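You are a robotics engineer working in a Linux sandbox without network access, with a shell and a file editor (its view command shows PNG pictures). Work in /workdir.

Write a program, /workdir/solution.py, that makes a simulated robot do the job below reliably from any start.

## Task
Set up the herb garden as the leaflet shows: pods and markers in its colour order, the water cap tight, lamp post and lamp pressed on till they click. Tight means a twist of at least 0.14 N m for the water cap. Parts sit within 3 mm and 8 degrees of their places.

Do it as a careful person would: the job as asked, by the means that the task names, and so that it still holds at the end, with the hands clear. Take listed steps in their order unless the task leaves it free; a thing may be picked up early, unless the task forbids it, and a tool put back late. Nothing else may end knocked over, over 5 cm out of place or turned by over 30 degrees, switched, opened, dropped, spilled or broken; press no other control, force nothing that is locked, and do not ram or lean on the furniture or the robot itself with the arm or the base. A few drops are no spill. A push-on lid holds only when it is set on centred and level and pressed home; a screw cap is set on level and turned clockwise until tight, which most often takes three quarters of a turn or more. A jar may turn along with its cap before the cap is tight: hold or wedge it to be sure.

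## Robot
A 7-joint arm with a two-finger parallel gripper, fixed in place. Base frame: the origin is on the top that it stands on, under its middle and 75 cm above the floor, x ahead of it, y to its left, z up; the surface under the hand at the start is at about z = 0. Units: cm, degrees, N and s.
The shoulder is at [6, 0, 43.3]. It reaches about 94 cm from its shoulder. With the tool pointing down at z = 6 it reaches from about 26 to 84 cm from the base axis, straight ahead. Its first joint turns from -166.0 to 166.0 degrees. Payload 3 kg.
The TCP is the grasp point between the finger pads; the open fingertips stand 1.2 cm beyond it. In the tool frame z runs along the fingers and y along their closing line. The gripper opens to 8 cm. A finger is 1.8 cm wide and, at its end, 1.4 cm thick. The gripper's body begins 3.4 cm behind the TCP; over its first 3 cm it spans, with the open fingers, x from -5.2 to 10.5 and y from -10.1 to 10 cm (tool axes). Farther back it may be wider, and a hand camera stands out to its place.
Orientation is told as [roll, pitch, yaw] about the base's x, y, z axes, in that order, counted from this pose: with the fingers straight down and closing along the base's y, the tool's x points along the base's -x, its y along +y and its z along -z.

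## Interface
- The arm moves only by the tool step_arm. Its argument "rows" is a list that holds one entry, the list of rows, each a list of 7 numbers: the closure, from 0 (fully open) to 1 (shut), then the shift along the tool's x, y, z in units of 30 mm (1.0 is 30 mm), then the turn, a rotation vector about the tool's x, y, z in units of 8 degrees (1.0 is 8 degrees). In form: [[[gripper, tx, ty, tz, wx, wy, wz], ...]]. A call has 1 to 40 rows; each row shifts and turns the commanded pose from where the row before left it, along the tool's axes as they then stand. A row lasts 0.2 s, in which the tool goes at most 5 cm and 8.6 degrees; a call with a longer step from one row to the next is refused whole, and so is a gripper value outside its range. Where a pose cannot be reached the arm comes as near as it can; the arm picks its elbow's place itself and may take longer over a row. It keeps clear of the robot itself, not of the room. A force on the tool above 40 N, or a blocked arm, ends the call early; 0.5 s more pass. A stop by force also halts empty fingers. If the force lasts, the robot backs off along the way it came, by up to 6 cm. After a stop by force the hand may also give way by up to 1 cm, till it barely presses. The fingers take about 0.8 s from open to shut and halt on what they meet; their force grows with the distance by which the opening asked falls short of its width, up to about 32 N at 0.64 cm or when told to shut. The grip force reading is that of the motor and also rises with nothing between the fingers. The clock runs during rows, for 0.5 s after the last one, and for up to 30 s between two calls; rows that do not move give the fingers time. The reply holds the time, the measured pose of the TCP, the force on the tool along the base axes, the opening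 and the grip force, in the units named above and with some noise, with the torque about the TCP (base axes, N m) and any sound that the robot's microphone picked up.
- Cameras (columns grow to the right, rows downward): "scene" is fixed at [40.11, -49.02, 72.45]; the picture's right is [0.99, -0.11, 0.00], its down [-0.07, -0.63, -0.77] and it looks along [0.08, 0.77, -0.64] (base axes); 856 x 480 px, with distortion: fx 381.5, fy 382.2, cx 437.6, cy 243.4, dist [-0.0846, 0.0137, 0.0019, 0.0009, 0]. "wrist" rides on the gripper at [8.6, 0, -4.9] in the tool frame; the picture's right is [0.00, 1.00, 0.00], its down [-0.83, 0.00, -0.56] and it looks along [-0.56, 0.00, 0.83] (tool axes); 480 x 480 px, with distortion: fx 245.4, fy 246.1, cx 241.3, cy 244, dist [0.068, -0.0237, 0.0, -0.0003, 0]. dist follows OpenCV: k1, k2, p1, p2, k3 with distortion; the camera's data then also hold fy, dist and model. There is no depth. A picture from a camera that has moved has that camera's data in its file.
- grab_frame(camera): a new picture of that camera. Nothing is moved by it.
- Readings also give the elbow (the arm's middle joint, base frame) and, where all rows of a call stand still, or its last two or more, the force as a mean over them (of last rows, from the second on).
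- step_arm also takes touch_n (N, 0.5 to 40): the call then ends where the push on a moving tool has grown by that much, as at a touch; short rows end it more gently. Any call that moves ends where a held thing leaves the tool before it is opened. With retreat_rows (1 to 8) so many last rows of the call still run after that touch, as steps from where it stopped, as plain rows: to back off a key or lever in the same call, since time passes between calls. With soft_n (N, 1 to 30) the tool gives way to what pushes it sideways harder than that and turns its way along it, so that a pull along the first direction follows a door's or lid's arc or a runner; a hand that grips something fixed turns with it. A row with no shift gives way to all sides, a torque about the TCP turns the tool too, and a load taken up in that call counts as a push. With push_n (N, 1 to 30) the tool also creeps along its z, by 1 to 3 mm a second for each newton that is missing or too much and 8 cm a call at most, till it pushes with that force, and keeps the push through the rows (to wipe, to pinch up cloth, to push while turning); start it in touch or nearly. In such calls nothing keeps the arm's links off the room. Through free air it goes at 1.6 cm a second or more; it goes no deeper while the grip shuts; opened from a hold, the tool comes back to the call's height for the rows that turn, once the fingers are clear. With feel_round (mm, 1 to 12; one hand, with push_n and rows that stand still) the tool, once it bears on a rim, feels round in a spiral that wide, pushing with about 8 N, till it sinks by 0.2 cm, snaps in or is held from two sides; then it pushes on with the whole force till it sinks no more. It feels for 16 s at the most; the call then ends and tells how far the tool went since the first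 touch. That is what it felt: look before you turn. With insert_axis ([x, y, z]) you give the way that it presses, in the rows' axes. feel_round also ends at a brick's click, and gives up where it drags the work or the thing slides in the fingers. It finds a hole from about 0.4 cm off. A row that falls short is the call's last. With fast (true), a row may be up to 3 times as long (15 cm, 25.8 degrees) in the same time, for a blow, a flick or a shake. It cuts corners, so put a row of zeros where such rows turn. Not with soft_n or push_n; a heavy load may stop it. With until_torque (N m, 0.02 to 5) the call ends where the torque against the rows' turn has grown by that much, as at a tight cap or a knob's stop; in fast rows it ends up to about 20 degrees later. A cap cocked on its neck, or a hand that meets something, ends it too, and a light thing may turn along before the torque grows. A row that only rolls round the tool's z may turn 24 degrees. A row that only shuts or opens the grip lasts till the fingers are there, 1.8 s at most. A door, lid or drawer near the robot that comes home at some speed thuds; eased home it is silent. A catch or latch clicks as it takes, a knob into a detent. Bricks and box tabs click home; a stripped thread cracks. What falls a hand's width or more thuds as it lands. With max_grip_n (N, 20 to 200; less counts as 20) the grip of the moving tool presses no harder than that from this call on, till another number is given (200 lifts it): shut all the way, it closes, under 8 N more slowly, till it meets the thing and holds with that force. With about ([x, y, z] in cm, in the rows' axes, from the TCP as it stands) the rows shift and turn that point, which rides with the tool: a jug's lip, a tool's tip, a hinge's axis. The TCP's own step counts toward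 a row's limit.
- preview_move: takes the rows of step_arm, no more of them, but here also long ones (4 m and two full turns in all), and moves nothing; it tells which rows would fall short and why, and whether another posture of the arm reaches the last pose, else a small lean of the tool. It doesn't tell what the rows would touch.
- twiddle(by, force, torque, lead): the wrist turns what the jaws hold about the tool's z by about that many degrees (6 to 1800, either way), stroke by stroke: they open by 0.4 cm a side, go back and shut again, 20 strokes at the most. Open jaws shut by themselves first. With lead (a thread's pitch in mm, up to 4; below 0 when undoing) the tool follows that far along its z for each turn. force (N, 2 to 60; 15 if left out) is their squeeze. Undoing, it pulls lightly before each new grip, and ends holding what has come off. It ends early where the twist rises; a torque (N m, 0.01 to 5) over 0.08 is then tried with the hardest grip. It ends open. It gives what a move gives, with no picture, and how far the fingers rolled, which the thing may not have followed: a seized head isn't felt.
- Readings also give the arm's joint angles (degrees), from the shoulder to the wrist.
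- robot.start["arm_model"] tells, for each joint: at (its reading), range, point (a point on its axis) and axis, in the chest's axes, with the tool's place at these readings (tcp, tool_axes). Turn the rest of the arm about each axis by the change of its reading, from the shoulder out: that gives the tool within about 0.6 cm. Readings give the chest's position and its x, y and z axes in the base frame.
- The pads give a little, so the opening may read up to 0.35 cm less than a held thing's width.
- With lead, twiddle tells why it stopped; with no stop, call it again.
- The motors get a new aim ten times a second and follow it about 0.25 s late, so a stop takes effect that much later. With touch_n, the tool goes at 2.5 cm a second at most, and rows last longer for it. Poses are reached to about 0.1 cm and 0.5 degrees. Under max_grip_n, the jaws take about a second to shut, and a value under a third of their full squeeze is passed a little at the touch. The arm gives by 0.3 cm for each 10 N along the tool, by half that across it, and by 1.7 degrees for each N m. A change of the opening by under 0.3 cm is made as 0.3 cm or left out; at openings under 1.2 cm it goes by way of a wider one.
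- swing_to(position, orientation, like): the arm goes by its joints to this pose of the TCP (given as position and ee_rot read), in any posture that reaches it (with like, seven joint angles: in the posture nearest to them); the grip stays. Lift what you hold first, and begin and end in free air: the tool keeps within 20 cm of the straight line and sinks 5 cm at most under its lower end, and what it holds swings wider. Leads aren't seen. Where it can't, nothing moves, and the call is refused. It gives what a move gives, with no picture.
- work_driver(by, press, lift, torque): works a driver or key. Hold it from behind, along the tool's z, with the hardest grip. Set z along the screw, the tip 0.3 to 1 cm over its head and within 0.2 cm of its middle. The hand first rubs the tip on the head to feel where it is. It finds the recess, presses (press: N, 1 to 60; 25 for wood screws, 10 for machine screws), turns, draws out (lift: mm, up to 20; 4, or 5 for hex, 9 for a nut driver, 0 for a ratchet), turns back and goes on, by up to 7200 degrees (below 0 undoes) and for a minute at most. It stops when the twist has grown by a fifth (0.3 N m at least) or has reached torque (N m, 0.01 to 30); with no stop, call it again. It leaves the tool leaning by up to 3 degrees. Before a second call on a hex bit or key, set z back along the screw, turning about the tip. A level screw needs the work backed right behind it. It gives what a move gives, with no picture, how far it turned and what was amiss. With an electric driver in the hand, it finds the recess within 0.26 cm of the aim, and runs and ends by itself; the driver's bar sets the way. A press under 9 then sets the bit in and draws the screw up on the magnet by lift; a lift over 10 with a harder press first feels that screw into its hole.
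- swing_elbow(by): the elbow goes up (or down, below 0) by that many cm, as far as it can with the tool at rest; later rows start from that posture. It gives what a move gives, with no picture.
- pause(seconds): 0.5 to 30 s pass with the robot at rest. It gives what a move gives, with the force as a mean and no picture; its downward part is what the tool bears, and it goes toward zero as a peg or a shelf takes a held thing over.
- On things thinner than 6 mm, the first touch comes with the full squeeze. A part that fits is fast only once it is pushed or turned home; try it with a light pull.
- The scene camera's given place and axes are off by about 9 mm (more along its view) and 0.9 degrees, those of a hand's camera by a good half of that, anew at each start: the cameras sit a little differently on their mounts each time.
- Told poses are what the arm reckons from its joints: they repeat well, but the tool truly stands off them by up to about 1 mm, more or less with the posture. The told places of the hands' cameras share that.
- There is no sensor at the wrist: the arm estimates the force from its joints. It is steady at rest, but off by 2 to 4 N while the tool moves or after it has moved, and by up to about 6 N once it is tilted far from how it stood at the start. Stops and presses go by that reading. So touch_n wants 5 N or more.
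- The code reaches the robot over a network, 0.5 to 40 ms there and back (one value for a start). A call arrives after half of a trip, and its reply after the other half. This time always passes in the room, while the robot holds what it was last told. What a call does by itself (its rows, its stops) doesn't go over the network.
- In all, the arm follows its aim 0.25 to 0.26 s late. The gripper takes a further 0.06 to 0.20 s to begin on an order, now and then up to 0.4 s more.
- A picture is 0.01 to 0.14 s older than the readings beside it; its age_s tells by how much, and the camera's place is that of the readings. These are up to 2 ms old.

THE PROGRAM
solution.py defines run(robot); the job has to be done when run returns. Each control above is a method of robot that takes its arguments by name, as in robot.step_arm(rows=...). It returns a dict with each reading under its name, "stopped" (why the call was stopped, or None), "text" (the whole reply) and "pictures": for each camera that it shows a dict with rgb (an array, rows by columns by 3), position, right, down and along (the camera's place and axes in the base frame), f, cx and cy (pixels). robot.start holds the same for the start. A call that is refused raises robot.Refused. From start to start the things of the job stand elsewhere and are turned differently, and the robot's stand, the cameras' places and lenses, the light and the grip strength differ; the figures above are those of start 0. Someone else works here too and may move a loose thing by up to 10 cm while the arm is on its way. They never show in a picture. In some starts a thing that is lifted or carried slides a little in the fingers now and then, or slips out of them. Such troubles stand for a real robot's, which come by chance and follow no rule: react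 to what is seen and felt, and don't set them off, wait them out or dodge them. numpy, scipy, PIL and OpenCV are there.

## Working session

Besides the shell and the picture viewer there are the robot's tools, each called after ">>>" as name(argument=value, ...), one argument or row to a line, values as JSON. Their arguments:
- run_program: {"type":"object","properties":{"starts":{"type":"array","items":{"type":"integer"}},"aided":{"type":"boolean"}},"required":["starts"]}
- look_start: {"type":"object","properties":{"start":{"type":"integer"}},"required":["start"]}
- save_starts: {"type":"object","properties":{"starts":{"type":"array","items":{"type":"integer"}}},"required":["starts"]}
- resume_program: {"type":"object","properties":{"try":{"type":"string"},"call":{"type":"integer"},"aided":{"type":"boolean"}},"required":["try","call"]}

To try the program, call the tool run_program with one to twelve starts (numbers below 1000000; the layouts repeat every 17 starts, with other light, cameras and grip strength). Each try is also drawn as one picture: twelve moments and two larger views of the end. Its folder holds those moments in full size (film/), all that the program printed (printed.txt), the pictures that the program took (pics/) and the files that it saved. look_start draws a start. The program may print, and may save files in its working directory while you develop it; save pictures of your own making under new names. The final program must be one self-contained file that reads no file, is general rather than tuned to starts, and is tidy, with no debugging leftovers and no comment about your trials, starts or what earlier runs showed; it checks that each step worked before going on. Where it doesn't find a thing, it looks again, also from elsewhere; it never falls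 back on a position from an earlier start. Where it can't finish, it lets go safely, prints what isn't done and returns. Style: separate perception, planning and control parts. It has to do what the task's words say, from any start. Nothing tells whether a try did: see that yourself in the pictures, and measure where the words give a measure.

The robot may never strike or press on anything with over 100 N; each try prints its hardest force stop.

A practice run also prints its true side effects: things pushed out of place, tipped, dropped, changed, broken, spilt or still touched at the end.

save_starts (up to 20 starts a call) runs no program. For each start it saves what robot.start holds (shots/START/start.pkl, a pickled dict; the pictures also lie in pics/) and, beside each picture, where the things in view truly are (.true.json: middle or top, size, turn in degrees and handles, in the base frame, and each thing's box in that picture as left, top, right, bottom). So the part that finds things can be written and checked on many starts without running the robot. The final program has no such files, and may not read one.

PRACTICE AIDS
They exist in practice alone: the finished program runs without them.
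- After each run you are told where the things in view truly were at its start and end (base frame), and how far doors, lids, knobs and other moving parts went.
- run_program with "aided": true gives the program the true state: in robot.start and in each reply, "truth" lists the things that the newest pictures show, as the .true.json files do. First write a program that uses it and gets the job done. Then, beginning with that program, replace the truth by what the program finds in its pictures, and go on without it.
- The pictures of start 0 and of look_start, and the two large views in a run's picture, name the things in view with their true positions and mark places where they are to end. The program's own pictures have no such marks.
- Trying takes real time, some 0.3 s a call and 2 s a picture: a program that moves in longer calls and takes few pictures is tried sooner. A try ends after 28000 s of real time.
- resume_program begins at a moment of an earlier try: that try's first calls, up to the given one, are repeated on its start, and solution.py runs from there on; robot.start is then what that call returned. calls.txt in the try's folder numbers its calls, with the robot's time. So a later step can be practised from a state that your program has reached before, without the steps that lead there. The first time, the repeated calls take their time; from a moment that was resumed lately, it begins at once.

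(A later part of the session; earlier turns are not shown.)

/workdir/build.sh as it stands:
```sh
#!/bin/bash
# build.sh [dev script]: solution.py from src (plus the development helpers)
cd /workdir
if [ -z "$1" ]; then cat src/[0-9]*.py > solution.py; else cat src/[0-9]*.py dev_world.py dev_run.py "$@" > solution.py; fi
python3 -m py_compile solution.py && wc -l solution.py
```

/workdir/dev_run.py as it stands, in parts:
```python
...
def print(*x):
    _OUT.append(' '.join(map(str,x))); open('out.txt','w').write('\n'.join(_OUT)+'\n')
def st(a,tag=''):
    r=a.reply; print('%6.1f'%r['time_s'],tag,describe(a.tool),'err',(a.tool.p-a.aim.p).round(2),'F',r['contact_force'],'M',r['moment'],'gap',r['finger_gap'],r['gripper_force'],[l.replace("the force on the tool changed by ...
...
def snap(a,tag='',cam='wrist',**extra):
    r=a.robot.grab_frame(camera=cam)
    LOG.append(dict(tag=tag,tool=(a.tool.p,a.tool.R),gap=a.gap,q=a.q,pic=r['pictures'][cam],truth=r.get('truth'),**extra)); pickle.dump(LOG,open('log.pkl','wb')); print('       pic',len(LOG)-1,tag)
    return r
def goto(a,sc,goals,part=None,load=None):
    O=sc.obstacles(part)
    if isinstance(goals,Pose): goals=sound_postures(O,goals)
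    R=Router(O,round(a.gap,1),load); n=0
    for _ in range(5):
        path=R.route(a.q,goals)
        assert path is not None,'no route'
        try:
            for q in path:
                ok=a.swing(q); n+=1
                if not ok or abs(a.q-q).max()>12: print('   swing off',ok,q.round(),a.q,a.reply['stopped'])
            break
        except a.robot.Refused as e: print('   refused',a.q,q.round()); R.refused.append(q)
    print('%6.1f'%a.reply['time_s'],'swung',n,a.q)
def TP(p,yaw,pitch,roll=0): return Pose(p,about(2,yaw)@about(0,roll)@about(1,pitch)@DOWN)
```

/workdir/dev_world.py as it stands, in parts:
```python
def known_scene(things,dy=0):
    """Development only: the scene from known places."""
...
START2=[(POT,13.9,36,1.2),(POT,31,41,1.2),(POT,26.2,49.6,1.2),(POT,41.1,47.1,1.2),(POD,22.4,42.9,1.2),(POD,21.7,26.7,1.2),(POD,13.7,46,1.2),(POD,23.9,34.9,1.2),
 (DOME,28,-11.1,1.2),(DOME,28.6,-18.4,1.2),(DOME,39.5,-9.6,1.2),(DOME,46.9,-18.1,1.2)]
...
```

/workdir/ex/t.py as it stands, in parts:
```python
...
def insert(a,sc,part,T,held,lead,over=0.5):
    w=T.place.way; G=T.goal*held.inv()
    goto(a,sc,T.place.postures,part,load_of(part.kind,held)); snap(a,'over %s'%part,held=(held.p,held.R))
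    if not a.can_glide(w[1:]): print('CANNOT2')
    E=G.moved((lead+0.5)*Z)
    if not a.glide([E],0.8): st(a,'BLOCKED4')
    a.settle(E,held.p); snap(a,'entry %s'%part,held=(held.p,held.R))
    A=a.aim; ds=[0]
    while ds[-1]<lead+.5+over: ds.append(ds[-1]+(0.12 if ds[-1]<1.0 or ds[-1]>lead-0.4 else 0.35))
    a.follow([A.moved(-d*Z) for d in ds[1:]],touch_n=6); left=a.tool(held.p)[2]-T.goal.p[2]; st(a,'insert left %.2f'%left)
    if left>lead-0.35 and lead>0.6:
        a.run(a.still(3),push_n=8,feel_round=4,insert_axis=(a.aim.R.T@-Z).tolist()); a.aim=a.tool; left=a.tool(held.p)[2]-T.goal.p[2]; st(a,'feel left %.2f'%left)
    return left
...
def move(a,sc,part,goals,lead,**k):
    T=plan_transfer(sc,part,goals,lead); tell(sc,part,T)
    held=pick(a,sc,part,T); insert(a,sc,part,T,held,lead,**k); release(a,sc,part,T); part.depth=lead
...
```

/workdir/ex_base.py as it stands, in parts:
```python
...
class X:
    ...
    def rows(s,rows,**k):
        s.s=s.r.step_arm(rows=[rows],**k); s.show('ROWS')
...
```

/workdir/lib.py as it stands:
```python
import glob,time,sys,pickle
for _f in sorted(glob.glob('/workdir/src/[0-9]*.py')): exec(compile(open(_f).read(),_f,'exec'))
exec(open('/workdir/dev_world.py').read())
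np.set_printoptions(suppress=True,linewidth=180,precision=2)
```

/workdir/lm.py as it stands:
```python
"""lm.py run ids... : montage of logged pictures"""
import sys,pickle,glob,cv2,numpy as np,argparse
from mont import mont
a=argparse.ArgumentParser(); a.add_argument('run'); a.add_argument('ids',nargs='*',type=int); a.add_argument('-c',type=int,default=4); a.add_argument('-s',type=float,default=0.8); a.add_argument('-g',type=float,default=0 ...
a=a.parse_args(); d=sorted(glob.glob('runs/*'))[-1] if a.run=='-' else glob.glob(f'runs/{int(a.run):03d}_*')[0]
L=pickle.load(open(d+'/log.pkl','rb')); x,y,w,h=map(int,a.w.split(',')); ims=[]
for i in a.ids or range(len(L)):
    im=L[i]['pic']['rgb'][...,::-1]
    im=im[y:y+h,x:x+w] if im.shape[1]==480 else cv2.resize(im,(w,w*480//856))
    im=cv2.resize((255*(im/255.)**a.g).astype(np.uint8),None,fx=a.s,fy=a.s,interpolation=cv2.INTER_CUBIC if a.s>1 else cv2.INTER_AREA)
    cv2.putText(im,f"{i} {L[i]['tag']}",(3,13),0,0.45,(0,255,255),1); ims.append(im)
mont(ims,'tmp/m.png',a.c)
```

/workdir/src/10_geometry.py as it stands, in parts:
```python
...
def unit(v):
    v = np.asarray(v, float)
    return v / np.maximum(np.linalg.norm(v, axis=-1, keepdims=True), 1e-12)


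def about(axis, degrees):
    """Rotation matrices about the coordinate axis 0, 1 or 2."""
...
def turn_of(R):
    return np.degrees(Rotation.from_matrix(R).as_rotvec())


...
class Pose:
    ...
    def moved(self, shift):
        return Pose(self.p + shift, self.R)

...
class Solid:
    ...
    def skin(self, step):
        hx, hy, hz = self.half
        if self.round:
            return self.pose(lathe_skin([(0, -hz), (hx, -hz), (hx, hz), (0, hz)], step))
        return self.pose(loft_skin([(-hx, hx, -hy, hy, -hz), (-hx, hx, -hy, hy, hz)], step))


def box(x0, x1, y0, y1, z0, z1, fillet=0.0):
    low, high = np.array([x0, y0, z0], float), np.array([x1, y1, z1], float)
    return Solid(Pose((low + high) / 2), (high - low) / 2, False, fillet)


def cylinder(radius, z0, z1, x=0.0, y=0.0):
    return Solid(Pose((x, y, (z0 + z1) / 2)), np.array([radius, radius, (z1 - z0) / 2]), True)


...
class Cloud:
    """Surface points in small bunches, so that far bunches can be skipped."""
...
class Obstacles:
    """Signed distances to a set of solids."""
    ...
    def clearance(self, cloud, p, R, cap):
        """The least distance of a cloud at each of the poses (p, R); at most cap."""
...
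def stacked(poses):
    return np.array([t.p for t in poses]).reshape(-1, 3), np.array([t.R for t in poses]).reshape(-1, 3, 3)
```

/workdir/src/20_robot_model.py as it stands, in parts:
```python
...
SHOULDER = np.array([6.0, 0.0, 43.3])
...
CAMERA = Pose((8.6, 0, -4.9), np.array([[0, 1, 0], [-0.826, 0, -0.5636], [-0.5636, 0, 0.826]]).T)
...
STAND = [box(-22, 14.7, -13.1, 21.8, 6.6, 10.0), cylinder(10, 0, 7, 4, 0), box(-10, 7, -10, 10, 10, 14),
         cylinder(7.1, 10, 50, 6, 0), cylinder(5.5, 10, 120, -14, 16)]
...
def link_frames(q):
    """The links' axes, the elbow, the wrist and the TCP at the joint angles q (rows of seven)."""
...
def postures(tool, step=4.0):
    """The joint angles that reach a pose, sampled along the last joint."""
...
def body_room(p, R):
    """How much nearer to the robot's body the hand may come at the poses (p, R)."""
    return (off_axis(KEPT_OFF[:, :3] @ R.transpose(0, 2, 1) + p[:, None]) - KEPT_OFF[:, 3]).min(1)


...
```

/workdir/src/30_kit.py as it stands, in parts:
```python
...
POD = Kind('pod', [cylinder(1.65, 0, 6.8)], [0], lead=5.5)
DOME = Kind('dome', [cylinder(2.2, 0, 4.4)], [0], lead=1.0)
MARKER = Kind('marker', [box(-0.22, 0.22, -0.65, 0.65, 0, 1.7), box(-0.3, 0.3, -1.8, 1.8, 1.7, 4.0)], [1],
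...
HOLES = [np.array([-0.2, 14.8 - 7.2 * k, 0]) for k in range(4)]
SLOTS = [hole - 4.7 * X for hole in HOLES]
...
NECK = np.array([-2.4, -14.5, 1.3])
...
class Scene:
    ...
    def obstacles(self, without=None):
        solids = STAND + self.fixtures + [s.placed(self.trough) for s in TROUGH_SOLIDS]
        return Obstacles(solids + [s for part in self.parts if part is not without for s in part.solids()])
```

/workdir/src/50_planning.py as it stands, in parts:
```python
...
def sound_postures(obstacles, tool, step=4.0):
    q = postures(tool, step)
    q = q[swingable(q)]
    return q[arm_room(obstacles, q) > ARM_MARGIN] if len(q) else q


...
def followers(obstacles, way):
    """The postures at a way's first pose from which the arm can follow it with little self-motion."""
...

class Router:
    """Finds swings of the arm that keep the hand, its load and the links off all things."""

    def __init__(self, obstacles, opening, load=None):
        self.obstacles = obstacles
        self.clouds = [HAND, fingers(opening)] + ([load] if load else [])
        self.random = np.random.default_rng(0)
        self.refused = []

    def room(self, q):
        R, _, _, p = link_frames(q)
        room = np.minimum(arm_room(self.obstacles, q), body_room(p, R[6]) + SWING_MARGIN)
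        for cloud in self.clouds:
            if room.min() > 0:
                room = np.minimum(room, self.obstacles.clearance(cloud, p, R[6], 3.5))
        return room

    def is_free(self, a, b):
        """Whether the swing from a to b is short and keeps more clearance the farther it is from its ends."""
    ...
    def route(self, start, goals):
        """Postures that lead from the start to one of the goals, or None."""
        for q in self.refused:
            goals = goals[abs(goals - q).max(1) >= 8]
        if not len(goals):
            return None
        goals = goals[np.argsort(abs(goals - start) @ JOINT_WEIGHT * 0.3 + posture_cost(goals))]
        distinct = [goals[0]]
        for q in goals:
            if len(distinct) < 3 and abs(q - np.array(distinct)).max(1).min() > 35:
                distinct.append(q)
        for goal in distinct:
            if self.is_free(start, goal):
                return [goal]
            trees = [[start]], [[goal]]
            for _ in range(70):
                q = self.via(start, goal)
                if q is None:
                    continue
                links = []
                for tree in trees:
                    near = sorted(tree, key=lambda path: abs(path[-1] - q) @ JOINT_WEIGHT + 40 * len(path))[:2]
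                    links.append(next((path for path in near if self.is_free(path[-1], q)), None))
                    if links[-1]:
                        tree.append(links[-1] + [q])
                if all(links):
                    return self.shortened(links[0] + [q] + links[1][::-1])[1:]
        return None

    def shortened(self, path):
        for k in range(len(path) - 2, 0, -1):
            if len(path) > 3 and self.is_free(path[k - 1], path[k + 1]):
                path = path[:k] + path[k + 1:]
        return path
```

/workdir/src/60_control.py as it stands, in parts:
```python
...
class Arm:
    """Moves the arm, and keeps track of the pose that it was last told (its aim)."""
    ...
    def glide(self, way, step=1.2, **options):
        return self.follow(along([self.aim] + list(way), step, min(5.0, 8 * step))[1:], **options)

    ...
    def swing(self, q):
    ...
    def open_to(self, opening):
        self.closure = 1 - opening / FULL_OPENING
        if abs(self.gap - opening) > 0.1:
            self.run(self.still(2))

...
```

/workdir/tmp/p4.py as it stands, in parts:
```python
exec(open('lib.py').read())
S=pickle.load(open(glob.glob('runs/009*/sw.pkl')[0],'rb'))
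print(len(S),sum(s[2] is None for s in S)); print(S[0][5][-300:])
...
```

```bash
cd /workdir; grep -v -E "pic |swung|^    p" runs/010*/out.txt | cut -c1-210
```

```text
net pot score -0.52 merit 0.16 width 5.20
  32.0 shut p=[13.85 36.02  7.38] yaw 80 pitch 0 roll -0 err [-0.    0.01  0.04] F [0.1, 0.2, 2.5] M [-0.08, -0.01, 0.27] gap 5.05 29.9 ['mean force: [0.13, 0.18, 2.54]']
  46.4 insert left 4.18 p=[35.96 30.56 14.76] yaw 50 pitch 0 roll -0 err [0. 0. 0.] F [1.6, -0.4, 1.3] M [-0.01, 0.16, 0.14] gap 5.05 29.9 ['stopped in row 9: TOUCH']
  51.1 feel left 0.01 p=[36.05 30.46 10.59] yaw 50 pitch -0 roll 0 err [0. 0. 0.] F [0.6, 0.7, 2.3] M [-0.05, 0.03, 0.18] gap 5.05 29.9 ['mean force: [1.44, -0.58, 3.33]', 'the tool went since the first touch: 
      truth net pot [36.0, 30.5, 7.3] -79.0 0 [4.4, 10.2] goal [36.   30.55  4.4 ]
net pot score -0.53 merit 0.16 width 5.20
  70.4 shut p=[30.98 40.99  7.39] yaw 70 pitch -0 roll 0 err [-0.02 -0.02  0.04] F [-0.1, 0.8, 3.1] M [-0.18, 0.01, 0.2] gap 5.02 30.2 ['mean force: [-0.11, 0.88, 3.12]']
  82.1 insert left 4.18 p=[36.03 23.29 14.77] yaw 40 pitch 0 roll 0 err [0. 0. 0.] F [1.0, -0.8, 1.5] M [0.07, 0.09, 0.14] gap 5.02 29.2 ['stopped in row 9: TOUCH']
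  93.5 feel left -0.01 p=[36.12 23.11 10.58] yaw 42 pitch 0 roll 0 err [0. 0. 0.] F [0.7, 0.3, 2.3] M [0.04, 0.07, 0.07] gap 5.02 29.5 ['mean force: [1.27, -2.73, 5.74]', 'the tool went since the first touch: [
      truth net pot [36.1, 23.2, 7.3] -120.0 0 [4.4, 10.2] goal [36.   23.35  4.4 ]
net pot score -0.52 merit 0.16 width 5.20
 111.4 shut p=[26.22 49.62  7.4 ] yaw 70 pitch 0 roll -0 err [-0.01  0.03  0.01] F [0.4, 0.7, 2.3] M [-0.08, -0.04, -0.02] gap 5.0 29.5 ['mean force: [0.36, 0.71, 2.35]']
 122.8 insert left 4.15 p=[36.04 16.06 14.75] yaw 40 pitch 0 roll -0 err [0. 0. 0.] F [2.1, -1.0, 0.9] M [-0.09, -0.07, 0.13] gap 5.0 29.7 ['stopped in row 9: TOUCH']
 135.9 feel left 0.03 p=[35.99 15.9  10.63] yaw 41 pitch -0 roll 0 err [0. 0. 0.] F [-0.2, -0.5, 1.7] M [0.11, -0.07, 0.12] gap 4.97 29.8 ['mean force: [1.32, -1.41, 6.39]', 'the tool went since the first touch
      truth net pot [35.9, 15.9, 7.3] 25.0 0 [4.4, 10.2] goal [36.   16.15  4.4 ]
net pot score -0.54 merit 0.16 width 5.20
 151.4 shut p=[41.13 47.13  7.39] yaw 50 pitch 0 roll -0 err [ 0.03  0.03 -0.01] F [0.6, 0.4, 1.1] M [-0.03, -0.01, 0.13] gap 5.08 29.9 ['mean force: [0.63, 0.28, 1.08]']
 168.0 insert left 1.30 p=[36.05  8.92 11.89] yaw 40 pitch 0 roll -0 err [0. 0. 0.] F [1.3, -1.3, 1.8] M [-0.05, -0.04, 0.12] gap 5.05 29.9 ['stopped in row 18: TOUCH']
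      truth net pot [36.0, 8.9, 7.3] 138.0 0 [4.4, 10.2] goal [36.    8.95  4.4 ]
pod score -0.71 merit 0.16 width 3.30
 188.6 shut p=[22.41 42.89  8.42] yaw 70 pitch 0 roll 0 err [ 0.01 -0.01  0.02] F [-0.7, 0.4, 2.8] M [-0.1, -0.04, 0.1] gap 3.13 29.6 ['mean force: [-0.77, 0.36, 2.7]']
 199.5 insert left 4.09 p=[35.98 30.55 16.01] yaw 50 pitch -0 roll -0 err [0. 0. 0.] F [0.5, 0.4, 0.8] M [0.0, -0.01, 0.15] gap 3.13 30.2 ['stopped in row 13: TOUCH']
      truth net pot [36.0, 30.5, 7.3] -79.0 0 [4.4, 10.2] goal [36.   30.55  4.7 ]
      truth seed pod [36.0, 30.6, 8.2] -10.0 0 [4.8, 11.6] goal [36.   30.55  4.7 ]
pod score -0.83 merit 0.16 width 3.30
 225.5 shut p=[21.62 26.71  8.38] yaw 20 pitch 0 roll 0 err [-0.03  0.05  0.04] F [0.4, 0.6, 2.1] M [0.05, 0.04, 0.21] gap 3.13 30.2 ['mean force: [0.38, 0.67, 2.09]']
   refused [  87.    23.3  -36.6  142.8 -141.6  -22.7 -183.4] [ 64. -28. -40. 164. -27.  41.   8.]
   refused [  87.    23.3  -36.6  142.8 -141.6  -22.7 -183.4] [102.  10. -21. 142. -55.  13. -85.]
   refused [  87.    23.3  -36.6  142.8 -141.6  -22.7 -183.4] [ 100.  -11.  -51.  156.  -43.   21. -112.]
   refused [  87.    23.3  -36.6  142.8 -141.6  -22.7 -183.4] [  91.  -17.  -44.  148.  -23.   41. -106.]
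   refused [  87.    23.3  -36.6  142.8 -141.6  -22.7 -183.4] [  96.  -27.  -40.  160.  -37.   36. -154.]
 240.9 insert left 4.29 p=[35.93 23.4  16.17] yaw 40 pitch 0 roll -0 err [0. 0. 0.] F [0.1, -0.4, 1.8] M [-0.04, -0.05, 0.22] gap 3.13 30.4 ['stopped in row 13: TOUCH']
      truth net pot [36.1, 23.2, 7.3] -121.0 0 [4.4, 10.2] goal [36.   23.35  4.7 ]
      truth seed pod [36.1, 23.2, 8.2] -106.0 0 [4.8, 11.6] goal [36.   23.35  4.7 ]
pod score -0.71 merit 0.16 width 3.30
 259.6 shut p=[13.73 46.02  8.45] yaw 80 pitch 0 roll 0 err [0.03 0.02 0.05] F [-0.4, -0.1, 3.1] M [0.09, -0.03, 0.17] gap 3.13 30.2 ['mean force: [-0.42, -0.1, 3.01]']
 273.6 insert left 4.22 p=[36.06 16.14 16.17] yaw 30 pitch 0 roll -0 err [0. 0. 0.] F [-0.7, -0.9, 2.1] M [0.03, -0.13, 0.15] gap 3.13 29.6 ['stopped in row 13: TOUCH']
      truth net pot [36.0, 16.0, 7.3] 25.0 0 [4.4, 10.2] goal [36.   16.15  4.7 ]
      truth seed pod [36.0, 15.9, 8.2] -173.0 0 [4.8, 11.6] goal [36.   16.15  4.7 ]
pod score -0.74 merit 0.16 width 3.30
 291.4 shut p=[23.95 34.93  8.4 ] yaw 40 pitch -0 roll 0 err [0.05 0.03 0.  ] F [1.0, -0.2, 2.8] M [0.08, 0.04, 0.13] gap 3.13 30.0 ['mean force: [1.01, -0.15, 2.81]']
 306.8 insert left 4.20 p=[36.03  8.98 16.1 ] yaw 20 pitch -0 roll 0 err [0. 0. 0.] F [-0.2, -1.3, 0.8] M [0.21, -0.14, 0.17] gap 3.13 30.4 ['stopped in row 13: TOUCH']
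      truth net pot [36.0, 8.9, 7.3] 138.0 0 [4.4, 10.2] goal [36.    8.95  4.7 ]
      truth seed pod [36.0, 8.9, 8.2] -144.0 0 [4.8, 11.6] goal [36.    8.95  4.7 ]
dome NO PLAN
```

```bash
cd /workdir; grep -E "swung|held|the tool went" runs/010*/out.txt | sed -e 's/.*the tool went/the tool went/' | cut -c1-250 | tail -42; python3 lm.py - 7 8 9 10 11 27 28 29 30 31 -c 5 -s 0.66
```

```text
   2.1 swung 1 [ 43.8  -5.2 -23.7 143.4   8.9  69.9  15.4]
   3.8 swung 1 [ 47.8  -4.7 -16.6 150.7 -20.3  55.6 -24. ]
   6.5 swung 1 [ 31.6 -12.4 -13.8 161.9  38.2  37.4  56. ]
   8.1 swung 1 [ 39.8   0.7  -2.3 153.8  11.3  33.9  27.4]
   9.5 swung 1 [ 22.5  -7.9 -16.9 163.8  -1.9  33.4   7.6]
  11.5 swung 1 [ 35.5  18.1  20.6 124.5  -0.3  68.2  11.8]
  13.7 swung 1 [ -6.2  -0.3 -17.3 149.2   3.5  61.1   3.9]
  21.3 swung 1 [ 79.9  11.9  -1.8 160.1   1.5   8.1  -3.1]
       pic 8 held net pot
  37.9 swung 1 [ 51.2  11.   -5.  150.7   2.3  18.4  -5.8]
the tool went since the first touch: [0.07, -0.09, -4.17]', 'stopped in row 3: it sank and bears again, or is held from two sides; the commanded pose is now the measured one']
  60.8 swung 1 [ 60.1  21.7  -1.3 139.9   1.3  18.5 -12.1]
       pic 13 held net pot
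  77.5 swung 2 [ 52.6   6.  -13.3 159.1   5.7  15.3  -6.1]
the tool went since the first touch: [0.13, -0.13, -0.03]', 'stopped in row 3: it sank and bears again, or is held from two sides; the commanded pose is now the measured one']
 102.7 swung 1 [ 73.   27.4  -4.7 129.    5.1  23.9  -5.7]
       pic 18 held net pot
 119.0 swung 2 [111.9   9.7 -73.8 164.5  37.2  15.6 -37.8]
the tool went since the first touch: [-0.05, -0.19, 0.01]', 'stopped in row 3: it sank and bears again, or is held from two sides; the commanded pose is now the measured one']
 144.4 swung 1 [ 94.8  43.6 -41.  114.9  45.5  39.  -25.6]
       pic 23 held net pot
 161.3 swung 4 [126.9  84.9 -81.3 163.3  96.8  82.7 -76.4]
 181.6 swung 2 [116.9  25.7 -41.1 141.4  42.7  24.8 -31.4]
       pic 28 held pod
 194.2 swung 1 [108.8  16.  -57.4 149.5  33.   25.2 -28.1]
 216.7 swung 1 [  89.1   23.8  -39.4  143.5 -138.3  -23.1 -187.3]
       pic 33 held pod
 229.1 swung 0 [  87.    23.3  -36.6  142.8 -141.6  -22.7 -183.4]
 252.7 swung 1 [ 63.3  19.5  14.7 142.6 -14.5  19.   10.9]
       pic 38 held pod
 267.2 swung 1 [105.6 -18.9 -89.6 163.1 -49.8  25.3  32.9]
 284.4 swung 1 [106.1  15.7 -35.2 154.5  36.6  15.2  -3.6]
       pic 43 held pod
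 301.4 swung 3 [125.7  40.  -90.  164.9  72.6  42.3 -51.3]
```

View /workdir/tmp/m.png

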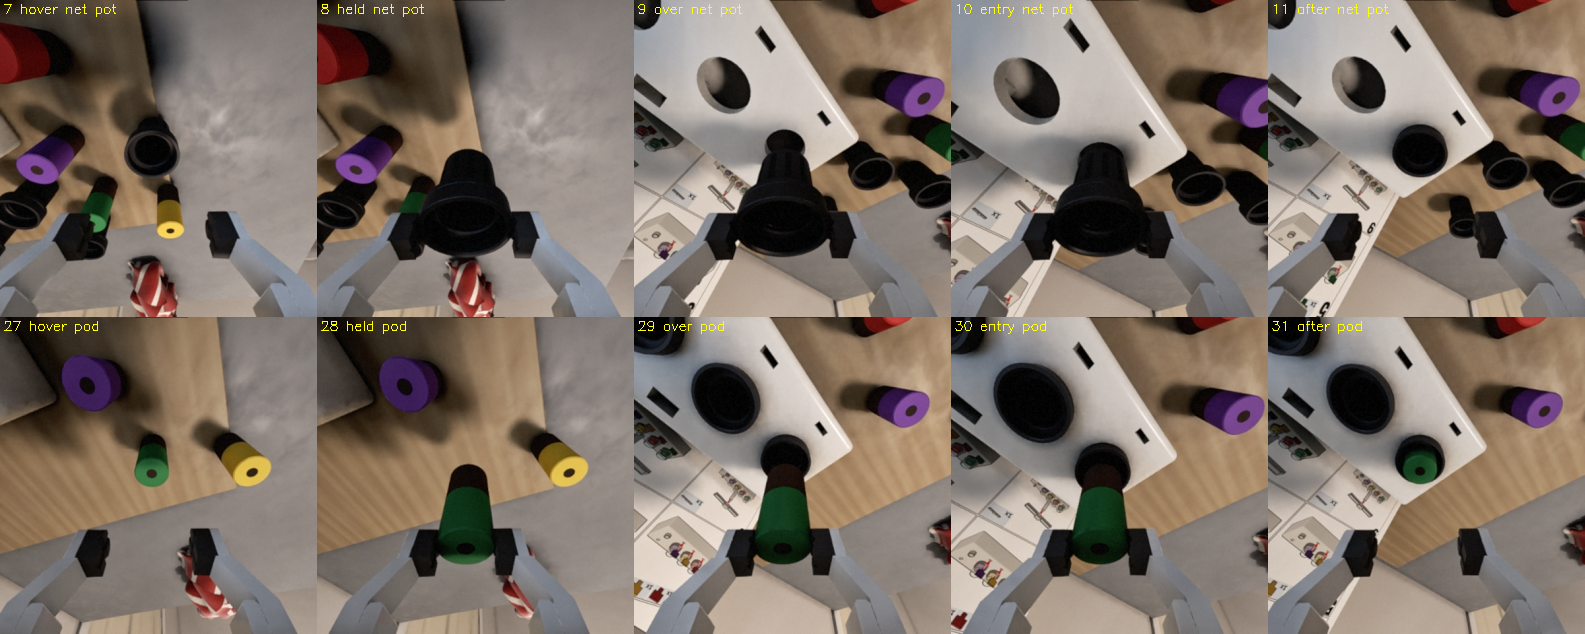

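```bash
cd /workdir; cat > tmp/p7.py <<'E'
exec(open('lib.py').read())
def rep(a,b):
    sh=np.linspace(0,1,30)[:,None]; c=a+sh*(b-a); R,e,w,p=link_frames(c)
    dev=np.linalg.norm(p-p[0]-sh*(p[-1]-p[0]),axis=1).max(); sink=min(p[0,2],p[-1,2])-p[:,2].min()
    tilt=np.degrees(np.arccos(-R[6][:,2,2])); cam=p+R[6]@CAMERA.p
    H=np.array([[0,10,-4],[0,-10,-4],[10,0,-5],[-5,0,-5],[0,0,1.2]]); low=(H@R[6].transpose(0,2,1)+p[:,None])[...,2].min(1)
    return 'dev %.1f sink %.1f tilt %.0f..%.0f max %.0f lowsink %.1f body %.1f wrist-sh %.1f'%(dev,sink,tilt[0],tilt[-1],tilt.max(),min(low[0],low[-1])-low.min(),body_room(p,R[6]).min(),np.linalg.norm(w-SHOULDER,axis=1).min()),p[0].round(),p[-1].round()
a=np.array([87,23.3,-36.6,142.8,-141.6,-22.7,-183.4])
for b in ([64,-28,-40,164,-27,41,8],[102,10,-21,142,-55,13,-85],[100,-11,-51,156,-43,21,-112],[91,-17,-44,148,-23,41,-106],[96,-27,-40,160,-37,36,-154]): print(*rep(a,np.array(b,float)))
print()
S=pickle.load(open(glob.glob('runs/009*/sw.pkl')[0],'rb'))
for q0,q,q1,dt,ok,txt in S:
    if q1 is None or q[3]>165 or (abs(q0[4])>120 and abs(q[4])<60 and q0[6]<-120): print('REF' if q1 is None else 'ok ',q0.round().astype(int),q.round().astype(int),rep(q0,q)[0])
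sc=known_scene(START2,0.05)
for i,h in enumerate(HOLES): sc.parts[8+i].pose=sc.trough*Pose(h-4.4*Z); sc.parts[12+i].pose=sc.trough*Pose(h-4.1*Z)
O=sc.obstacles(sc.parts[16]); print(O.clearance(DOME.cloud,*stacked([sc.trough*Pose(HOLES[0]+(.4+1.6)*Z)]),2))
E
python3 tmp/p7.py
```

```text
dev 13.0 sink 0.0 tilt 0..0 max 28 lowsink 0.0 body 13.0 wrist-sh 26.9 [22. 27. 16.] [36. 17. 30.]
dev 5.2 sink 0.0 tilt 0..25 max 27 lowsink 0.0 body 13.0 wrist-sh 38.5 [22. 27. 16.] [12. 51. 25.]
dev 8.0 sink 0.0 tilt 0..16 max 27 lowsink 0.0 body 13.0 wrist-sh 31.4 [22. 27. 16.] [32. 35. 28.]
dev 12.5 sink 0.0 tilt 0..6 max 33 lowsink 0.0 body 13.0 wrist-sh 35.8 [22. 27. 16.] [36. 33. 34.]
dev 10.6 sink 0.0 tilt 0..11 max 31 lowsink 0.0 body 13.0 wrist-sh 29.2 [22. 27. 16.] [26. 34. 33.]

ok  [ -26  -15   70  153 -150  -26 -195] [ -8  17  56 148 -49  40 -24] dev 11.5 sink 0.0 tilt 9..17 max 31 lowsink 0.0 body 7.6 wrist-sh 33.0
ok  [ -64  -18  109  160   50   24 -201] [-137   32  124  169  -45   38   24] dev 3.5 sink 0.2 tilt 2..1 max 15 lowsink 0.2 body 10.9 wrist-sh 24.2
ok  [-134   34  121  168  -47   40   26] [-104   29  102  169  -45   39 -128] dev 0.6 sink 0.0 tilt 1..11 max 11 lowsink 0.0 body 10.9 wrist-sh 24.3
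REF [-49  -7  92 148   4  31  71] [ -70   16  105  170  -48   21 -168] dev 2.7 sink 0.0 tilt 5..0 max 6 lowsink 0.0 body 15.6 wrist-sh 23.6
ok  [129 -20 -85 155 -30  38  49] [ 48 -35 -48 169 -24  72  20] dev 3.2 sink 0.0 tilt 7..31 max 31 lowsink 0.0 body 3.6 wrist-sh 24.3
ok  [ 98 -44 -98 154 139 -23 -51] [  90   64 -101  168   77   70 -132] dev 10.5 sink 1.2 tilt 28..4 max 29 lowsink 1.3 body 6.9 wrist-sh 24.5
ok  [ 143   11 -101  149   21   37   29] [ 86  61 -98 169  73  68 -40] dev 6.0 sink 0.0 tilt 2..6 max 11 lowsink 0.0 body 7.4 wrist-sh 24.2
ok  [ 86  60 -98 169  72  66 -40] [ 92  15 -79 171  61   6  12] dev 3.4 sink 0.4 tilt 6..10 max 10 lowsink 0.4 body 7.4 wrist-sh 23.0
REF [-64  10  72 160 159 -16 -52] [-107   18  118  167  142  -26    8] dev 1.1 sink 0.0 tilt 4..1 max 4 lowsink 0.0 body 1.6 wrist-sh 25.0
ok  [-64  25  57 150 130 -27  47] [  4 -22 -34 171 -12  21 -36] dev 11.7 sink 0.3 tilt 1..11 max 20 lowsink 0.3 body 13.5 wrist-sh 23.1
ok  [  57   -9  -25  158 -156  -24  -78] [  80  -26  -43  169  -36   31 -140] dev 9.9 sink 0.0 tilt 16..4 max 32 lowsink 0.0 body 8.4 wrist-sh 24.0
ok  [146  12 -90 158  30  25 -99] [ 71  -1 -79 170 -46   9 100] dev 5.4 sink 0.0 tilt 0..7 max 8 lowsink 0.0 body 12.7 wrist-sh 23.6
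REF [-50  25  61 147 130 -30 -28] [-61 -21  81 169 150   1  84] dev 2.4 sink 0.0 tilt 1..25 max 25 lowsink 0.0 body 8.1 wrist-sh 24.3
ok  [ 40 -16 -68 159 147 -28  41] [  63  -22 -103  170   20   -4  -88] dev 8.5 sink 0.0 tilt 3..22 max 22 lowsink 0.0 body 8.2 wrist-sh 23.5
ok  [-117   13   94  163 -148   24  -35] [-144   45   92  170  -29   30   96] dev 2.0 sink 0.0 tilt 37..33 max 37 lowsink 0.0 body 10.8 wrist-sh 23.5
ok  [ 68  -7 -18 159  20  23 103] [  41  -20  -19  169    3   35 -128] dev 1.3 sink 0.0 tilt 12..10 max 12 lowsink 0.0 body 13.0 wrist-sh 23.9
[-0.7]
```

```bash
cd /workdir; grep -n -E " 22[89]\.[0-9] s" runs/010*/calls.txt; cat > ex/a.py <<'E'
def run(robot):
    a=Arm(robot); a.closure=1.; O=Obstacles([box(-30,60,-60,100,-5,13),box(16,19,18,21,0,19),box(50,90,-8,40,0,30),box(63,90,-80,100,0,150)]+STAND)
    out=[]
    def sw(q):
        q0=a.q; t0=a.reply['time_s']
        try:
            ok=a.swing(q); out.append((q0,q,a.q,a.reply['time_s']-t0,ok,a.reply['text']))
        except robot.Refused as e: out.append((q0,q,None,0,False,str(e)))
        pickle.dump(out,open('sw.pkl','wb'))
    Q=postures(a.tool.moved([3,3,9]),1.0); sw(Q[abs(Q-a.q).sum(1).argmin()])
    if out[0][2] is None: a.glide([a.aim.moved([3,3,8])])
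    rng=np.random.default_rng(1); R=Router(O,3.2,Cloud(cylinder(1.7,0,7.3).skin(.5)))
    while len(out)<70:
        t=TP(rng.uniform([22,-18,23],[42,45,30]),rng.uniform(-180,180),rng.uniform(-40,55)*rng.random())
        Q=sound_postures(O,t)
        if not len(Q): continue
        q=Q[rng.integers(len(Q))]
        if R.room(q[None])[0]<3 or not R.is_free(a.q,q): continue
        sw(q)
E
./build.sh ex/t.py ex/a.py
```

```text
143:143 229.1 s step_arm
144:144 229.1 s grab_frame
145:145 229.5 s grab_frame
146:146 229.6 s preview_move
943 solution.py
```

>>> resume_program(
  try="010_start2",
  call=143,
)

```text
start 2: the program ran to its end; ended at 276 s after 71 calls; force stops 0; side effects: hg pod2 is still touched; picture: runs/011_start2/film.png
truly, at the start (base frame, cm): net pot middle [13.9, 36.0, 4.1], turned -49.0 degrees; seed pod middle [22.4, 42.9, 4.6], turned 9.0 degrees; pod dome middle [28.0, -11.1, 3.4], turned -57.0 degrees; herb marker middle [18.0, -5.8, 3.4], turned -90.0 degrees; net pot middle [31.0, 41.0, 4.1], turned -90.0 degrees; seed pod middle [21.7, 26.7, 4.6], turned -126.0 degrees; pod dome middle [28.6, -18.4, 3.4], turned 167.0 degrees; herb marker middle [18.0, 4.2, 3.4], turned -90.0 degrees; net pot middle [26.2, 49.6, 4.1], turned 53.0 degrees; seed pod middle [13.7, 46.0, 4.6], turned -117.0 degrees; pod dome middle [39.5, -9.6, 3.4], turned -90.0 degrees; herb marker middle [18.0, -10.8, 3.4], turned -90.0 degrees; net pot middle [41.1, 47.1, 4.1], turned 148.0 degrees; seed pod middle [23.9, 34.9, 4.6], turned -123.0 degrees; pod dome middle [46.9, -18.1, 3.4], turned -28.0 degrees; herb marker middle [18.0, -0.8, 3.4], turned -90.0 degrees
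truly, at the end (base frame, cm): net pot middle [36.0, 30.5, 7.3], turned -79.0 degrees; seed pod middle [36.0, 30.6, 8.2], turned -10.0 degrees; pod dome middle [28.0, -11.1, 3.4], turned -57.0 degrees; herb marker middle [18.0, -5.8, 3.4], turned -90.0 degrees; net pot middle [36.0, 23.1, 7.3], turned -120.0 degrees; seed pod middle [37.9, -18.5, 23.9], turned -8.0 degrees; pod dome middle [28.6, -18.4, 3.4], turned 167.0 degrees; herb marker middle [18.0, 4.2, 3.4], turned -90.0 degrees; net pot middle [35.9, 15.9, 7.3], turned 25.0 degrees; seed pod middle [13.7, 46.0, 4.6], turned -117.0 degrees; pod dome middle [39.5, -9.6, 3.4], turned -90.0 degrees; herb marker middle [18.0, -10.8, 3.4], turned -90.0 degrees; net pot middle [36.0, 8.9, 7.3], turned 138.0 degrees; seed pod middle [23.9, 34.9, 4.6], turned -123.0 degrees; pod dome middle [46.9, -18.1, 3.4], turned -28.0 degrees; herb marker middle [18.0, -0.8, 3.4], turned -90.0 degrees
```

```bash
cd /workdir; cat > tmp/p8.py <<'E'
exec(open('lib.py').read())
S=pickle.load(open(glob.glob('runs/011*/sw.pkl')[0],'rb')); rows=[]
for a,b,q1,dt,ok,txt in S:
    sh=np.linspace(0,1,30)[:,None]; c=a+sh*(b-a); R,e,w,p=link_frames(c); R=R[6]
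    dev=np.linalg.norm(p-p[0]-sh*(p[-1]-p[0]),axis=1).max()
    tilt=np.degrees(np.arccos(-R[:,2,2])); up=R[:,2,:]; ch=np.degrees(np.arccos(np.clip(up@up[0],-1,1)))
    rows.append((ch.max(),'%s t%.0f..%.0f max %.0f ch %.0f/%.0f dev %.0f q4 %.0f'%('REF' if q1 is None else 'ok ',tilt[0],tilt[-1],tilt.max(),ch[-1],ch.max(),dev,b[3])+(' OFF' if q1 is not None and abs(q1-b).max()>12 else '')))
rows.sort(); 
for i in range(0,len(rows),3): print(' | '.join(r[1].ljust(48) for r in rows[i:i+3]))
E
python3 tmp/p8.py
```

```text
ok  t0..7 max 7 ch 8/8 dev 0 q4 158              | REF t13..8 max 21 ch 5/8 dev 9 q4 164            | ok  t21..13 max 21 ch 9/9 dev 4 q4 157          
REF t21..16 max 32 ch 6/11 dev 7 q4 152          | ok  t17..7 max 18 ch 11/11 dev 4 q4 156          | ok  t7..17 max 19 ch 10/11 dev 6 q4 158         
REF t21..15 max 32 ch 7/12 dev 8 q4 157          | REF t1..13 max 13 ch 12/13 dev 4 q4 153          | REF t1..1 max 13 ch 2/13 dev 8 q4 150           
REF t6..21 max 21 ch 15/15 dev 8 q4 162          | ok  t13..0 max 13 ch 13/15 dev 3 q4 161          | REF t0..0 max 15 ch 1/15 dev 6 q4 152           
ok  t6..23 max 25 ch 17/19 dev 6 q4 154          | REF t7..3 max 26 ch 10/19 dev 10 q4 148          | REF t0..19 max 19 ch 19/20 dev 4 q4 131         
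ok  t1..21 max 21 ch 21/21 dev 1 q4 129          | REF t7..8 max 15 ch 15/21 dev 6 q4 157           | REF t21..0 max 41 ch 21/21 dev 13 q4 155        
REF t13..9 max 13 ch 22/22 dev 0 q4 153          | REF t7..1 max 23 ch 7/23 dev 9 q4 155            | REF t0..0 max 23 ch 0/23 dev 10 q4 164          
REF t7..16 max 16 ch 23/23 dev 6 q4 141          | REF t0..20 max 24 ch 20/23 dev 13 q4 151         | REF t21..24 max 30 ch 2/24 dev 13 q4 146        
ok  t7..31 max 31 ch 24/24 dev 5 q4 160          | REF t7..23 max 23 ch 16/24 dev 9 q4 163          | ok  t31..6 max 31 ch 25/25 dev 2 q4 152         
REF t7..18 max 18 ch 25/25 dev 4 q4 130          | REF t7..6 max 31 ch 2/26 dev 11 q4 140           | REF t7..1 max 28 ch 7/26 dev 10 q4 148          
REF t7..3 max 30 ch 5/26 dev 13 q4 148           | REF t7..10 max 34 ch 3/27 dev 11 q4 160          | REF t0..1 max 27 ch 1/27 dev 11 q4 145          
REF t13..14 max 14 ch 27/27 dev 1 q4 164         | REF t7..1 max 35 ch 6/27 dev 13 q4 157           | REF t7..10 max 35 ch 3/29 dev 13 q4 144         
REF t7..2 max 35 ch 6/29 dev 13 q4 164           | REF t7..19 max 33 ch 26/30 dev 13 q4 135         | REF t7..11 max 29 ch 18/32 dev 10 q4 163        
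REF t7..3 max 30 ch 11/32 dev 12 q4 160          | REF t21..10 max 21 ch 31/33 dev 7 q4 158         | REF t6..4 max 37 ch 2/35 dev 14 q4 155          
REF t0..11 max 34 ch 11/35 dev 14 q4 154         | REF t21..11 max 37 ch 10/35 dev 12 q4 150        | REF t6..22 max 33 ch 16/35 dev 14 q4 157        
REF t21..0 max 28 ch 22/36 dev 8 q4 164          | REF t1..36 max 36 ch 36/36 dev 7 q4 155          | REF t21..17 max 37 ch 4/37 dev 14 q4 148        
REF t21..5 max 42 ch 26/39 dev 13 q4 162         | REF t21..1 max 38 ch 22/42 dev 11 q4 160         | REF t21..9 max 30 ch 30/43 dev 8 q4 164         
ok  t21..22 max 22 ch 43/43 dev 2 q4 162         | REF t21..6 max 36 ch 15/43 dev 11 q4 163         | REF t21..5 max 31 ch 27/43 dev 10 q4 161        
REF t21..21 max 25 ch 43/43 dev 4 q4 162         | REF t21..11 max 36 ch 33/46 dev 9 q4 156         | REF t21..3 max 37 ch 24/50 dev 10 q4 129        
REF t21..8 max 31 ch 13/52 dev 14 q4 162         | REF t23..30 max 30 ch 53/53 dev 4 q4 165         | REF t21..31 max 31 ch 53/53 dev 11 q4 155       
REF t21..3 max 33 ch 24/54 dev 12 q4 156         | REF t21..6 max 33 ch 15/54 dev 9 q4 164          | REF t31..25 max 31 ch 56/56 dev 12 q4 163       
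REF t21..2 max 37 ch 23/56 dev 11 q4 154         | REF t21..12 max 38 ch 33/58 dev 12 q4 158        | REF t21..4 max 38 ch 26/59 dev 12 q4 161        
REF t21..0 max 39 ch 21/60 dev 11 q4 165         | REF t21..21 max 38 ch 42/60 dev 13 q4 160        | REF t21..4 max 41 ch 26/62 dev 14 q4 149        
REF t21..37 max 47 ch 58/65 dev 12 q4 158       
```

```bash
cd /workdir; cat > tmp/p8.py <<'E'
exec(open('lib.py').read())
S=pickle.load(open(glob.glob('runs/011*/sw.pkl')[0],'rb')); F=[];ok_=[]
ang=lambda a,b:np.degrees(np.arccos(np.clip((unit(a)*unit(b)).sum(-1),-1,1)))
for a,b,q1,dt,ok,txt in S:
    sh=np.linspace(0,1,30)[:,None]; c=a+sh*(b-a); R,e,w,p=link_frames(c); R=R[6]
    up=R[:,2,:]; z=R[:,:,2]; tilt=ang(z,-Z)
    f=dict(upl=ang(up,up[0]+sh*(up[-1]-up[0])).max(),zl=ang(z,z[0]+sh*(z[-1]-z[0])).max(),tl=(tilt-tilt[0]-sh[:,0]*(tilt[-1]-tilt[0])).max(),
      tover=tilt.max()-max(tilt[0],tilt[-1]),upover=ang(up,up[0]).max()-ang(up[-1],up[0]),zover=ang(z,z[0]).max()-ang(z[-1],z[0]),
      upsum=(ang(up,up[0])+ang(up,up[-1])).max()-ang(up[-1],up[0]),zsum=(ang(z,z[0])+ang(z,z[-1])).max()-ang(z[-1],z[0]),dq=abs(b-a).max(),d7=abs(b-a)[6],d5=abs(b-a)[4],d1=abs(b-a)[0],
      path=sum(np.linalg.norm(turn_of(R[i].T@R[i+1])) for i in range(29)),extra=sum(np.linalg.norm(turn_of(R[i].T@R[i+1])) for i in range(29))-np.linalg.norm(turn_of(R[0].T@R[-1])),
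      dev=np.linalg.norm(p-p[0]-sh*(p[-1]-p[0]),axis=1).max())
    F.append(f); ok_.append(q1 is not None)
ok_=np.array(ok_)
for k in F[0]:
    v=np.array([f[k] for f in F]); print(k.ljust(7),'ok',np.sort(v[ok_]).round(),'ref',np.sort(v[~ok_])[:8].round())
print(set(s[5] for s in S if s[2] is None))
E
python3 tmp/p8.py
```

```text
upl     ok [ 1.  4.  4.  5.  6.  8.  8.  8.  9. 17.] ref [ 8. 11. 11. 11. 12. 12. 12. 13.]
zl      ok [ 1.  1.  3.  3.  4.  6.  6.  8.  9. 13.] ref [ 1.  1.  2.  5.  7.  8.  9. 10.]
tl      ok [0. 0. 0. 0. 1. 1. 5. 5. 5. 8.] ref [0. 0. 0. 0. 0. 0. 2. 4.]
tover   ok [0. 0. 0. 0. 0. 0. 0. 1. 1. 2.] ref [0. 0. 0. 0. 0. 0. 0. 0.]
upover  ok [0. 0. 0. 0. 0. 0. 0. 1. 2. 2.] ref [0. 0. 0. 0. 0. 0. 0. 0.]
zover   ok [0. 0. 0. 0. 0. 0. 0. 0. 1. 1.] ref [0. 0. 0. 0. 0. 0. 0. 0.]
upsum   ok [ 0.  1.  3.  4.  4.  5.  5.  7. 10. 11.] ref [ 6.  6.  7.  8.  9.  9. 10. 10.]
zsum    ok [ 0.  0.  1.  1.  2.  2.  3.  4.  4. 11.] ref [0. 0. 0. 1. 1. 4. 7. 8.]
dq      ok [ 30.  33.  94. 104. 130. 134. 150. 151. 155. 160.] ref [ 85.  85.  85.  86.  88.  95.  95. 102.]
d7      ok [  2.   5.  24.  64.  84.  94. 104. 125. 139. 155.] ref [ 0.  4.  6.  8.  8. 10. 10. 10.]
d5      ok [ 1.  2.  2.  8.  8.  8. 13. 20. 22. 39.] ref [ 0.  0.  4.  4.  5.  6.  7. 10.]
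d1      ok [ 23.  33.  35.  37.  38.  69. 123. 126. 128. 160.] ref [0. 2. 2. 2. 3. 3. 4. 5.]
path    ok [ 15.  21.  26.  36.  93.  99. 101. 109. 126. 141.] ref [24. 33. 57. 59. 78. 82. 83. 91.]
extra   ok [0. 0. 0. 0. 1. 1. 1. 2. 2. 5.] ref [0. 0. 0. 1. 1. 1. 2. 4.]
dev     ok [0. 1. 2. 2. 3. 4. 4. 5. 6. 6.] ref [0. 1. 4. 4. 4. 4. 4. 6.]
{'it found no way there; nothing moved'}
```

```bash
cd /workdir
python3 - <<'E'
s=open('src/50_planning.py').read()
s=s.replace('''class Router:''','''def gentle_stops(a, b):
    """The ends of the pieces into which a swing is cut so that a load hardly sways in any."""
    share = np.linspace(0, 1, 9)[:, None]
    for count in range(1, 6):
        stops = np.linspace(a, b, count + 1)
        ups = [link_frames(s + share * (t - s))[0][6][:, 2] for s, t in zip(stops, stops[1:])]
        if all((up * unit(up[0] + share * (up[-1] - up[0]))).sum(1).min() > np.cos(np.radians(6.5)) for up in ups):
            break
    return list(stops[1:])


class Router:''')
s=s.replace("        self.random = np.random.default_rng(0)\n","        self.loaded = load is not None\n        self.random = np.random.default_rng(0)\n")
s=s.replace("                return [goal]\n","                return self.stops([start, goal])\n").replace("return self.shortened(links[0] + [q] + links[1][::-1])[1:]","return self.stops(links[0] + [q] + links[1][::-1])")
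s=s.replace("def shortened(self, path):","def stops(self, path):").replace("""                path = path[:k] + path[k + 1:]
        return path
""","""                path = path[:k] + path[k + 1:]
        return [q for a, b in zip(path, path[1:]) for q in (gentle_stops(a, b) if self.loaded else [b])]
""")
open('src/50_planning.py','w').write(s)
s=open('src/30_kit.py').read().replace("[0], lead=1.0)","[0], lead=2.6)")
open('src/30_kit.py','w').write(s)
s=open('dev_run.py').read().replace("R.refused.append(q)\n","R.refused.append(q)\n    else: raise Exception('refused')\n")
open('dev_run.py','w').write(s)
s=open('ex/t.py').read().replace("(0.12 if ds[-1]<1.0 or ds[-1]>lead-0.4 else 0.35)","(0.12 if ds[-1]<2.2 or ds[-1]>lead-0.4 else 0.25)")
s+='''
def state(stage):
    sc=known_scene(START2,-0.05); P=sc.parts
    for p in P[:4]: p.pose=p.pose.moved(0.1*Y)
    for i,h in enumerate(HOLES):
        P[8+i].pose=sc.trough*Pose(h-4.4*Z); P[12+i].pose=sc.trough*Pose(h-4.0*Z)
        if stage>4: P[16+i].pose=sc.trough*Pose(h+.2*Z)
        if stage>5: P[i].pose=sc.trough*Pose(SLOTS[[2,0,3,1][i]]-1.7*Z)
    return sc
'''
open('ex/t.py','w').write(s)
E
cat > ex/a.py <<'E'
def run(robot):
    a=Arm(robot); sc=state(4); a.open_to(0.5)
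    for p in ((37.5,3.5),(40.5,29)):
        t=TP((*p,10.5),0 if p[1]<10 else 90,0); goto(a,sc,followers(sc.obstacles(),[t.moved(6*Z),t])); a.glide([t]); a.glide([t.moved(-1.2*Z)],0.06,touch_n=5); st(a,'top %.2f'%(a.tool.p[2]-1.2)); a.glide([t.moved(6*Z)])
    for part,h in zip([p for p in sc.parts if p.kind is DOME],HOLES):
        move(a,sc,part,[sc.trough*Pose(h+0.2*Z)],DOME.lead)
    for i,part in enumerate(sc.parts[:4]):
        move(a,sc,part,[sc.trough*Pose(NECK-1.7*Z,about(2,k)) for k in range(0,360,30)],1.7)
        snap(a,'neck','scene')
        move(a,sc,part,[sc.trough*Pose(SLOTS[[2,0,3,1][i]]-1.7*Z)],1.7)
    snap(a,'end','scene')
E
./build.sh ex/t.py ex/a.py
```

```text
957 solution.py
```

>>> resume_program(
  try="010_start2",
  call=205,
  aided=true,
)

```text
refused: call: 1 to 200 in that try
```

```bash
cd /workdir; grep -v -E "pic |swung|truth (net|seed)" runs/012*/out.txt | sed -e 's/ roll.* F / F /' -e 's/M \[[^]]*\]//' -e "s/'mean force[^']*'//" | cut -c1-170
```

```text
grep: runs/012*/out.txt: No such file or directory
```

```bash
cd /workdir; tail -8 runs/010*/calls.txt; grep -c grab runs/010*/calls.txt; wc -l runs/010*/calls.txt
```

```text
193 302.7 s step_arm
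194 303.6 s step_arm
195 303.7 s grab_frame
196 306.8 s step_arm
197 308.0 s step_arm
198 309.3 s step_arm
199 310.3 s step_arm
200 310.3 s grab_frame
47
200 runs/010_start2/calls.txt
```

>>> resume_program(
  try="010_start2",
  call=200,
  aided=true,
)

```text
start 2: the program crashed; ended at 349 s after 26 calls; force stops 0; side effects: hg dome1 is still touched; picture: runs/012_start2/film.png
truly, at the start (base frame, cm): net pot middle [13.9, 36.0, 4.1], turned -49.0 degrees; seed pod middle [22.4, 42.9, 4.6], turned 9.0 degrees; pod dome middle [28.0, -11.1, 3.4], turned -57.0 degrees; herb marker middle [18.0, -5.8, 3.4], turned -90.0 degrees; net pot middle [31.0, 41.0, 4.1], turned -90.0 degrees; seed pod middle [21.7, 26.7, 4.6], turned -126.0 degrees; pod dome middle [28.6, -18.4, 3.4], turned 167.0 degrees; herb marker middle [18.0, 4.2, 3.4], turned -90.0 degrees; net pot middle [26.2, 49.6, 4.1], turned 53.0 degrees; seed pod middle [13.7, 46.0, 4.6], turned -117.0 degrees; pod dome middle [39.5, -9.6, 3.4], turned -90.0 degrees; herb marker middle [18.0, -10.8, 3.4], turned -90.0 degrees; net pot middle [41.1, 47.1, 4.1], turned 148.0 degrees; seed pod middle [23.9, 34.9, 4.6], turned -123.0 degrees; pod dome middle [46.9, -18.1, 3.4], turned -28.0 degrees; herb marker middle [18.0, -0.8, 3.4], turned -90.0 degrees
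truly, at the end (base frame, cm): net pot middle [36.0, 30.5, 7.3], turned -79.0 degrees; seed pod middle [36.0, 30.6, 8.2], turned -10.0 degrees; pod dome middle [28.0, -11.0, 11.0], turned -57.0 degrees; herb marker middle [18.0, -5.8, 3.4], turned -90.0 degrees; net pot middle [36.1, 23.1, 7.3], turned -120.0 degrees; seed pod middle [36.1, 23.2, 8.2], turned -105.0 degrees; pod dome middle [28.6, -18.4, 3.4], turned 167.0 degrees; herb marker middle [18.0, 4.2, 3.4], turned -90.0 degrees; net pot middle [36.0, 16.0, 7.3], turned 25.0 degrees; seed pod middle [36.0, 16.0, 8.2], turned -163.0 degrees; pod dome middle [39.5, -9.6, 3.4], turned -90.0 degrees; herb marker middle [18.0, -10.8, 3.4], turned -90.0 degrees; net pot middle [36.0, 8.9, 7.3], turned 138.0 degrees; seed pod middle [36.0, 8.8, 8.2], turned -137.0 degrees; pod dome middle [46.9, -18.1, 3.4], turned -28.0 degrees; herb marker middle [18.0, -0.8, 3.4], turned -90.0 degrees
Traceback (most recent call last):
  File "solution.py", line 952, in run
    move(a,sc,part,[sc.trough*Pose(h+0.2*Z)],DOME.lead)
    ~~~~^^^^^^^^^^^^^^^^^^^^^^^^^^^^^^^^^^^^^^^^^^^^^^^
  File "solution.py", line 934, in move
    held=pick(a,sc,part,T); insert(a,sc,part,T,held,lead,**k); release(a,sc,part,T); part.depth=lead
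                            ~~~~~~^^^^^^^^^^^^^^^^^^^^^^^^^^^
  File "solution.py", line 915, in insert
    goto(a,sc,T.place.postures,part,load_of(part.kind,held)); snap(a,'over %s'%part,held=(held.p,held.R))
    ~~~~^^^^^^^^^^^^^^^^^^^^^^^^^^^^^^^^^^^^^^^^^^^^^^^^^^^^
  File "solution.py", line 896, in goto
    else: raise Exception('refused')
          ^^^^^^^^^^^^^^^^^^^^^^^^^^
Exception: refused
```

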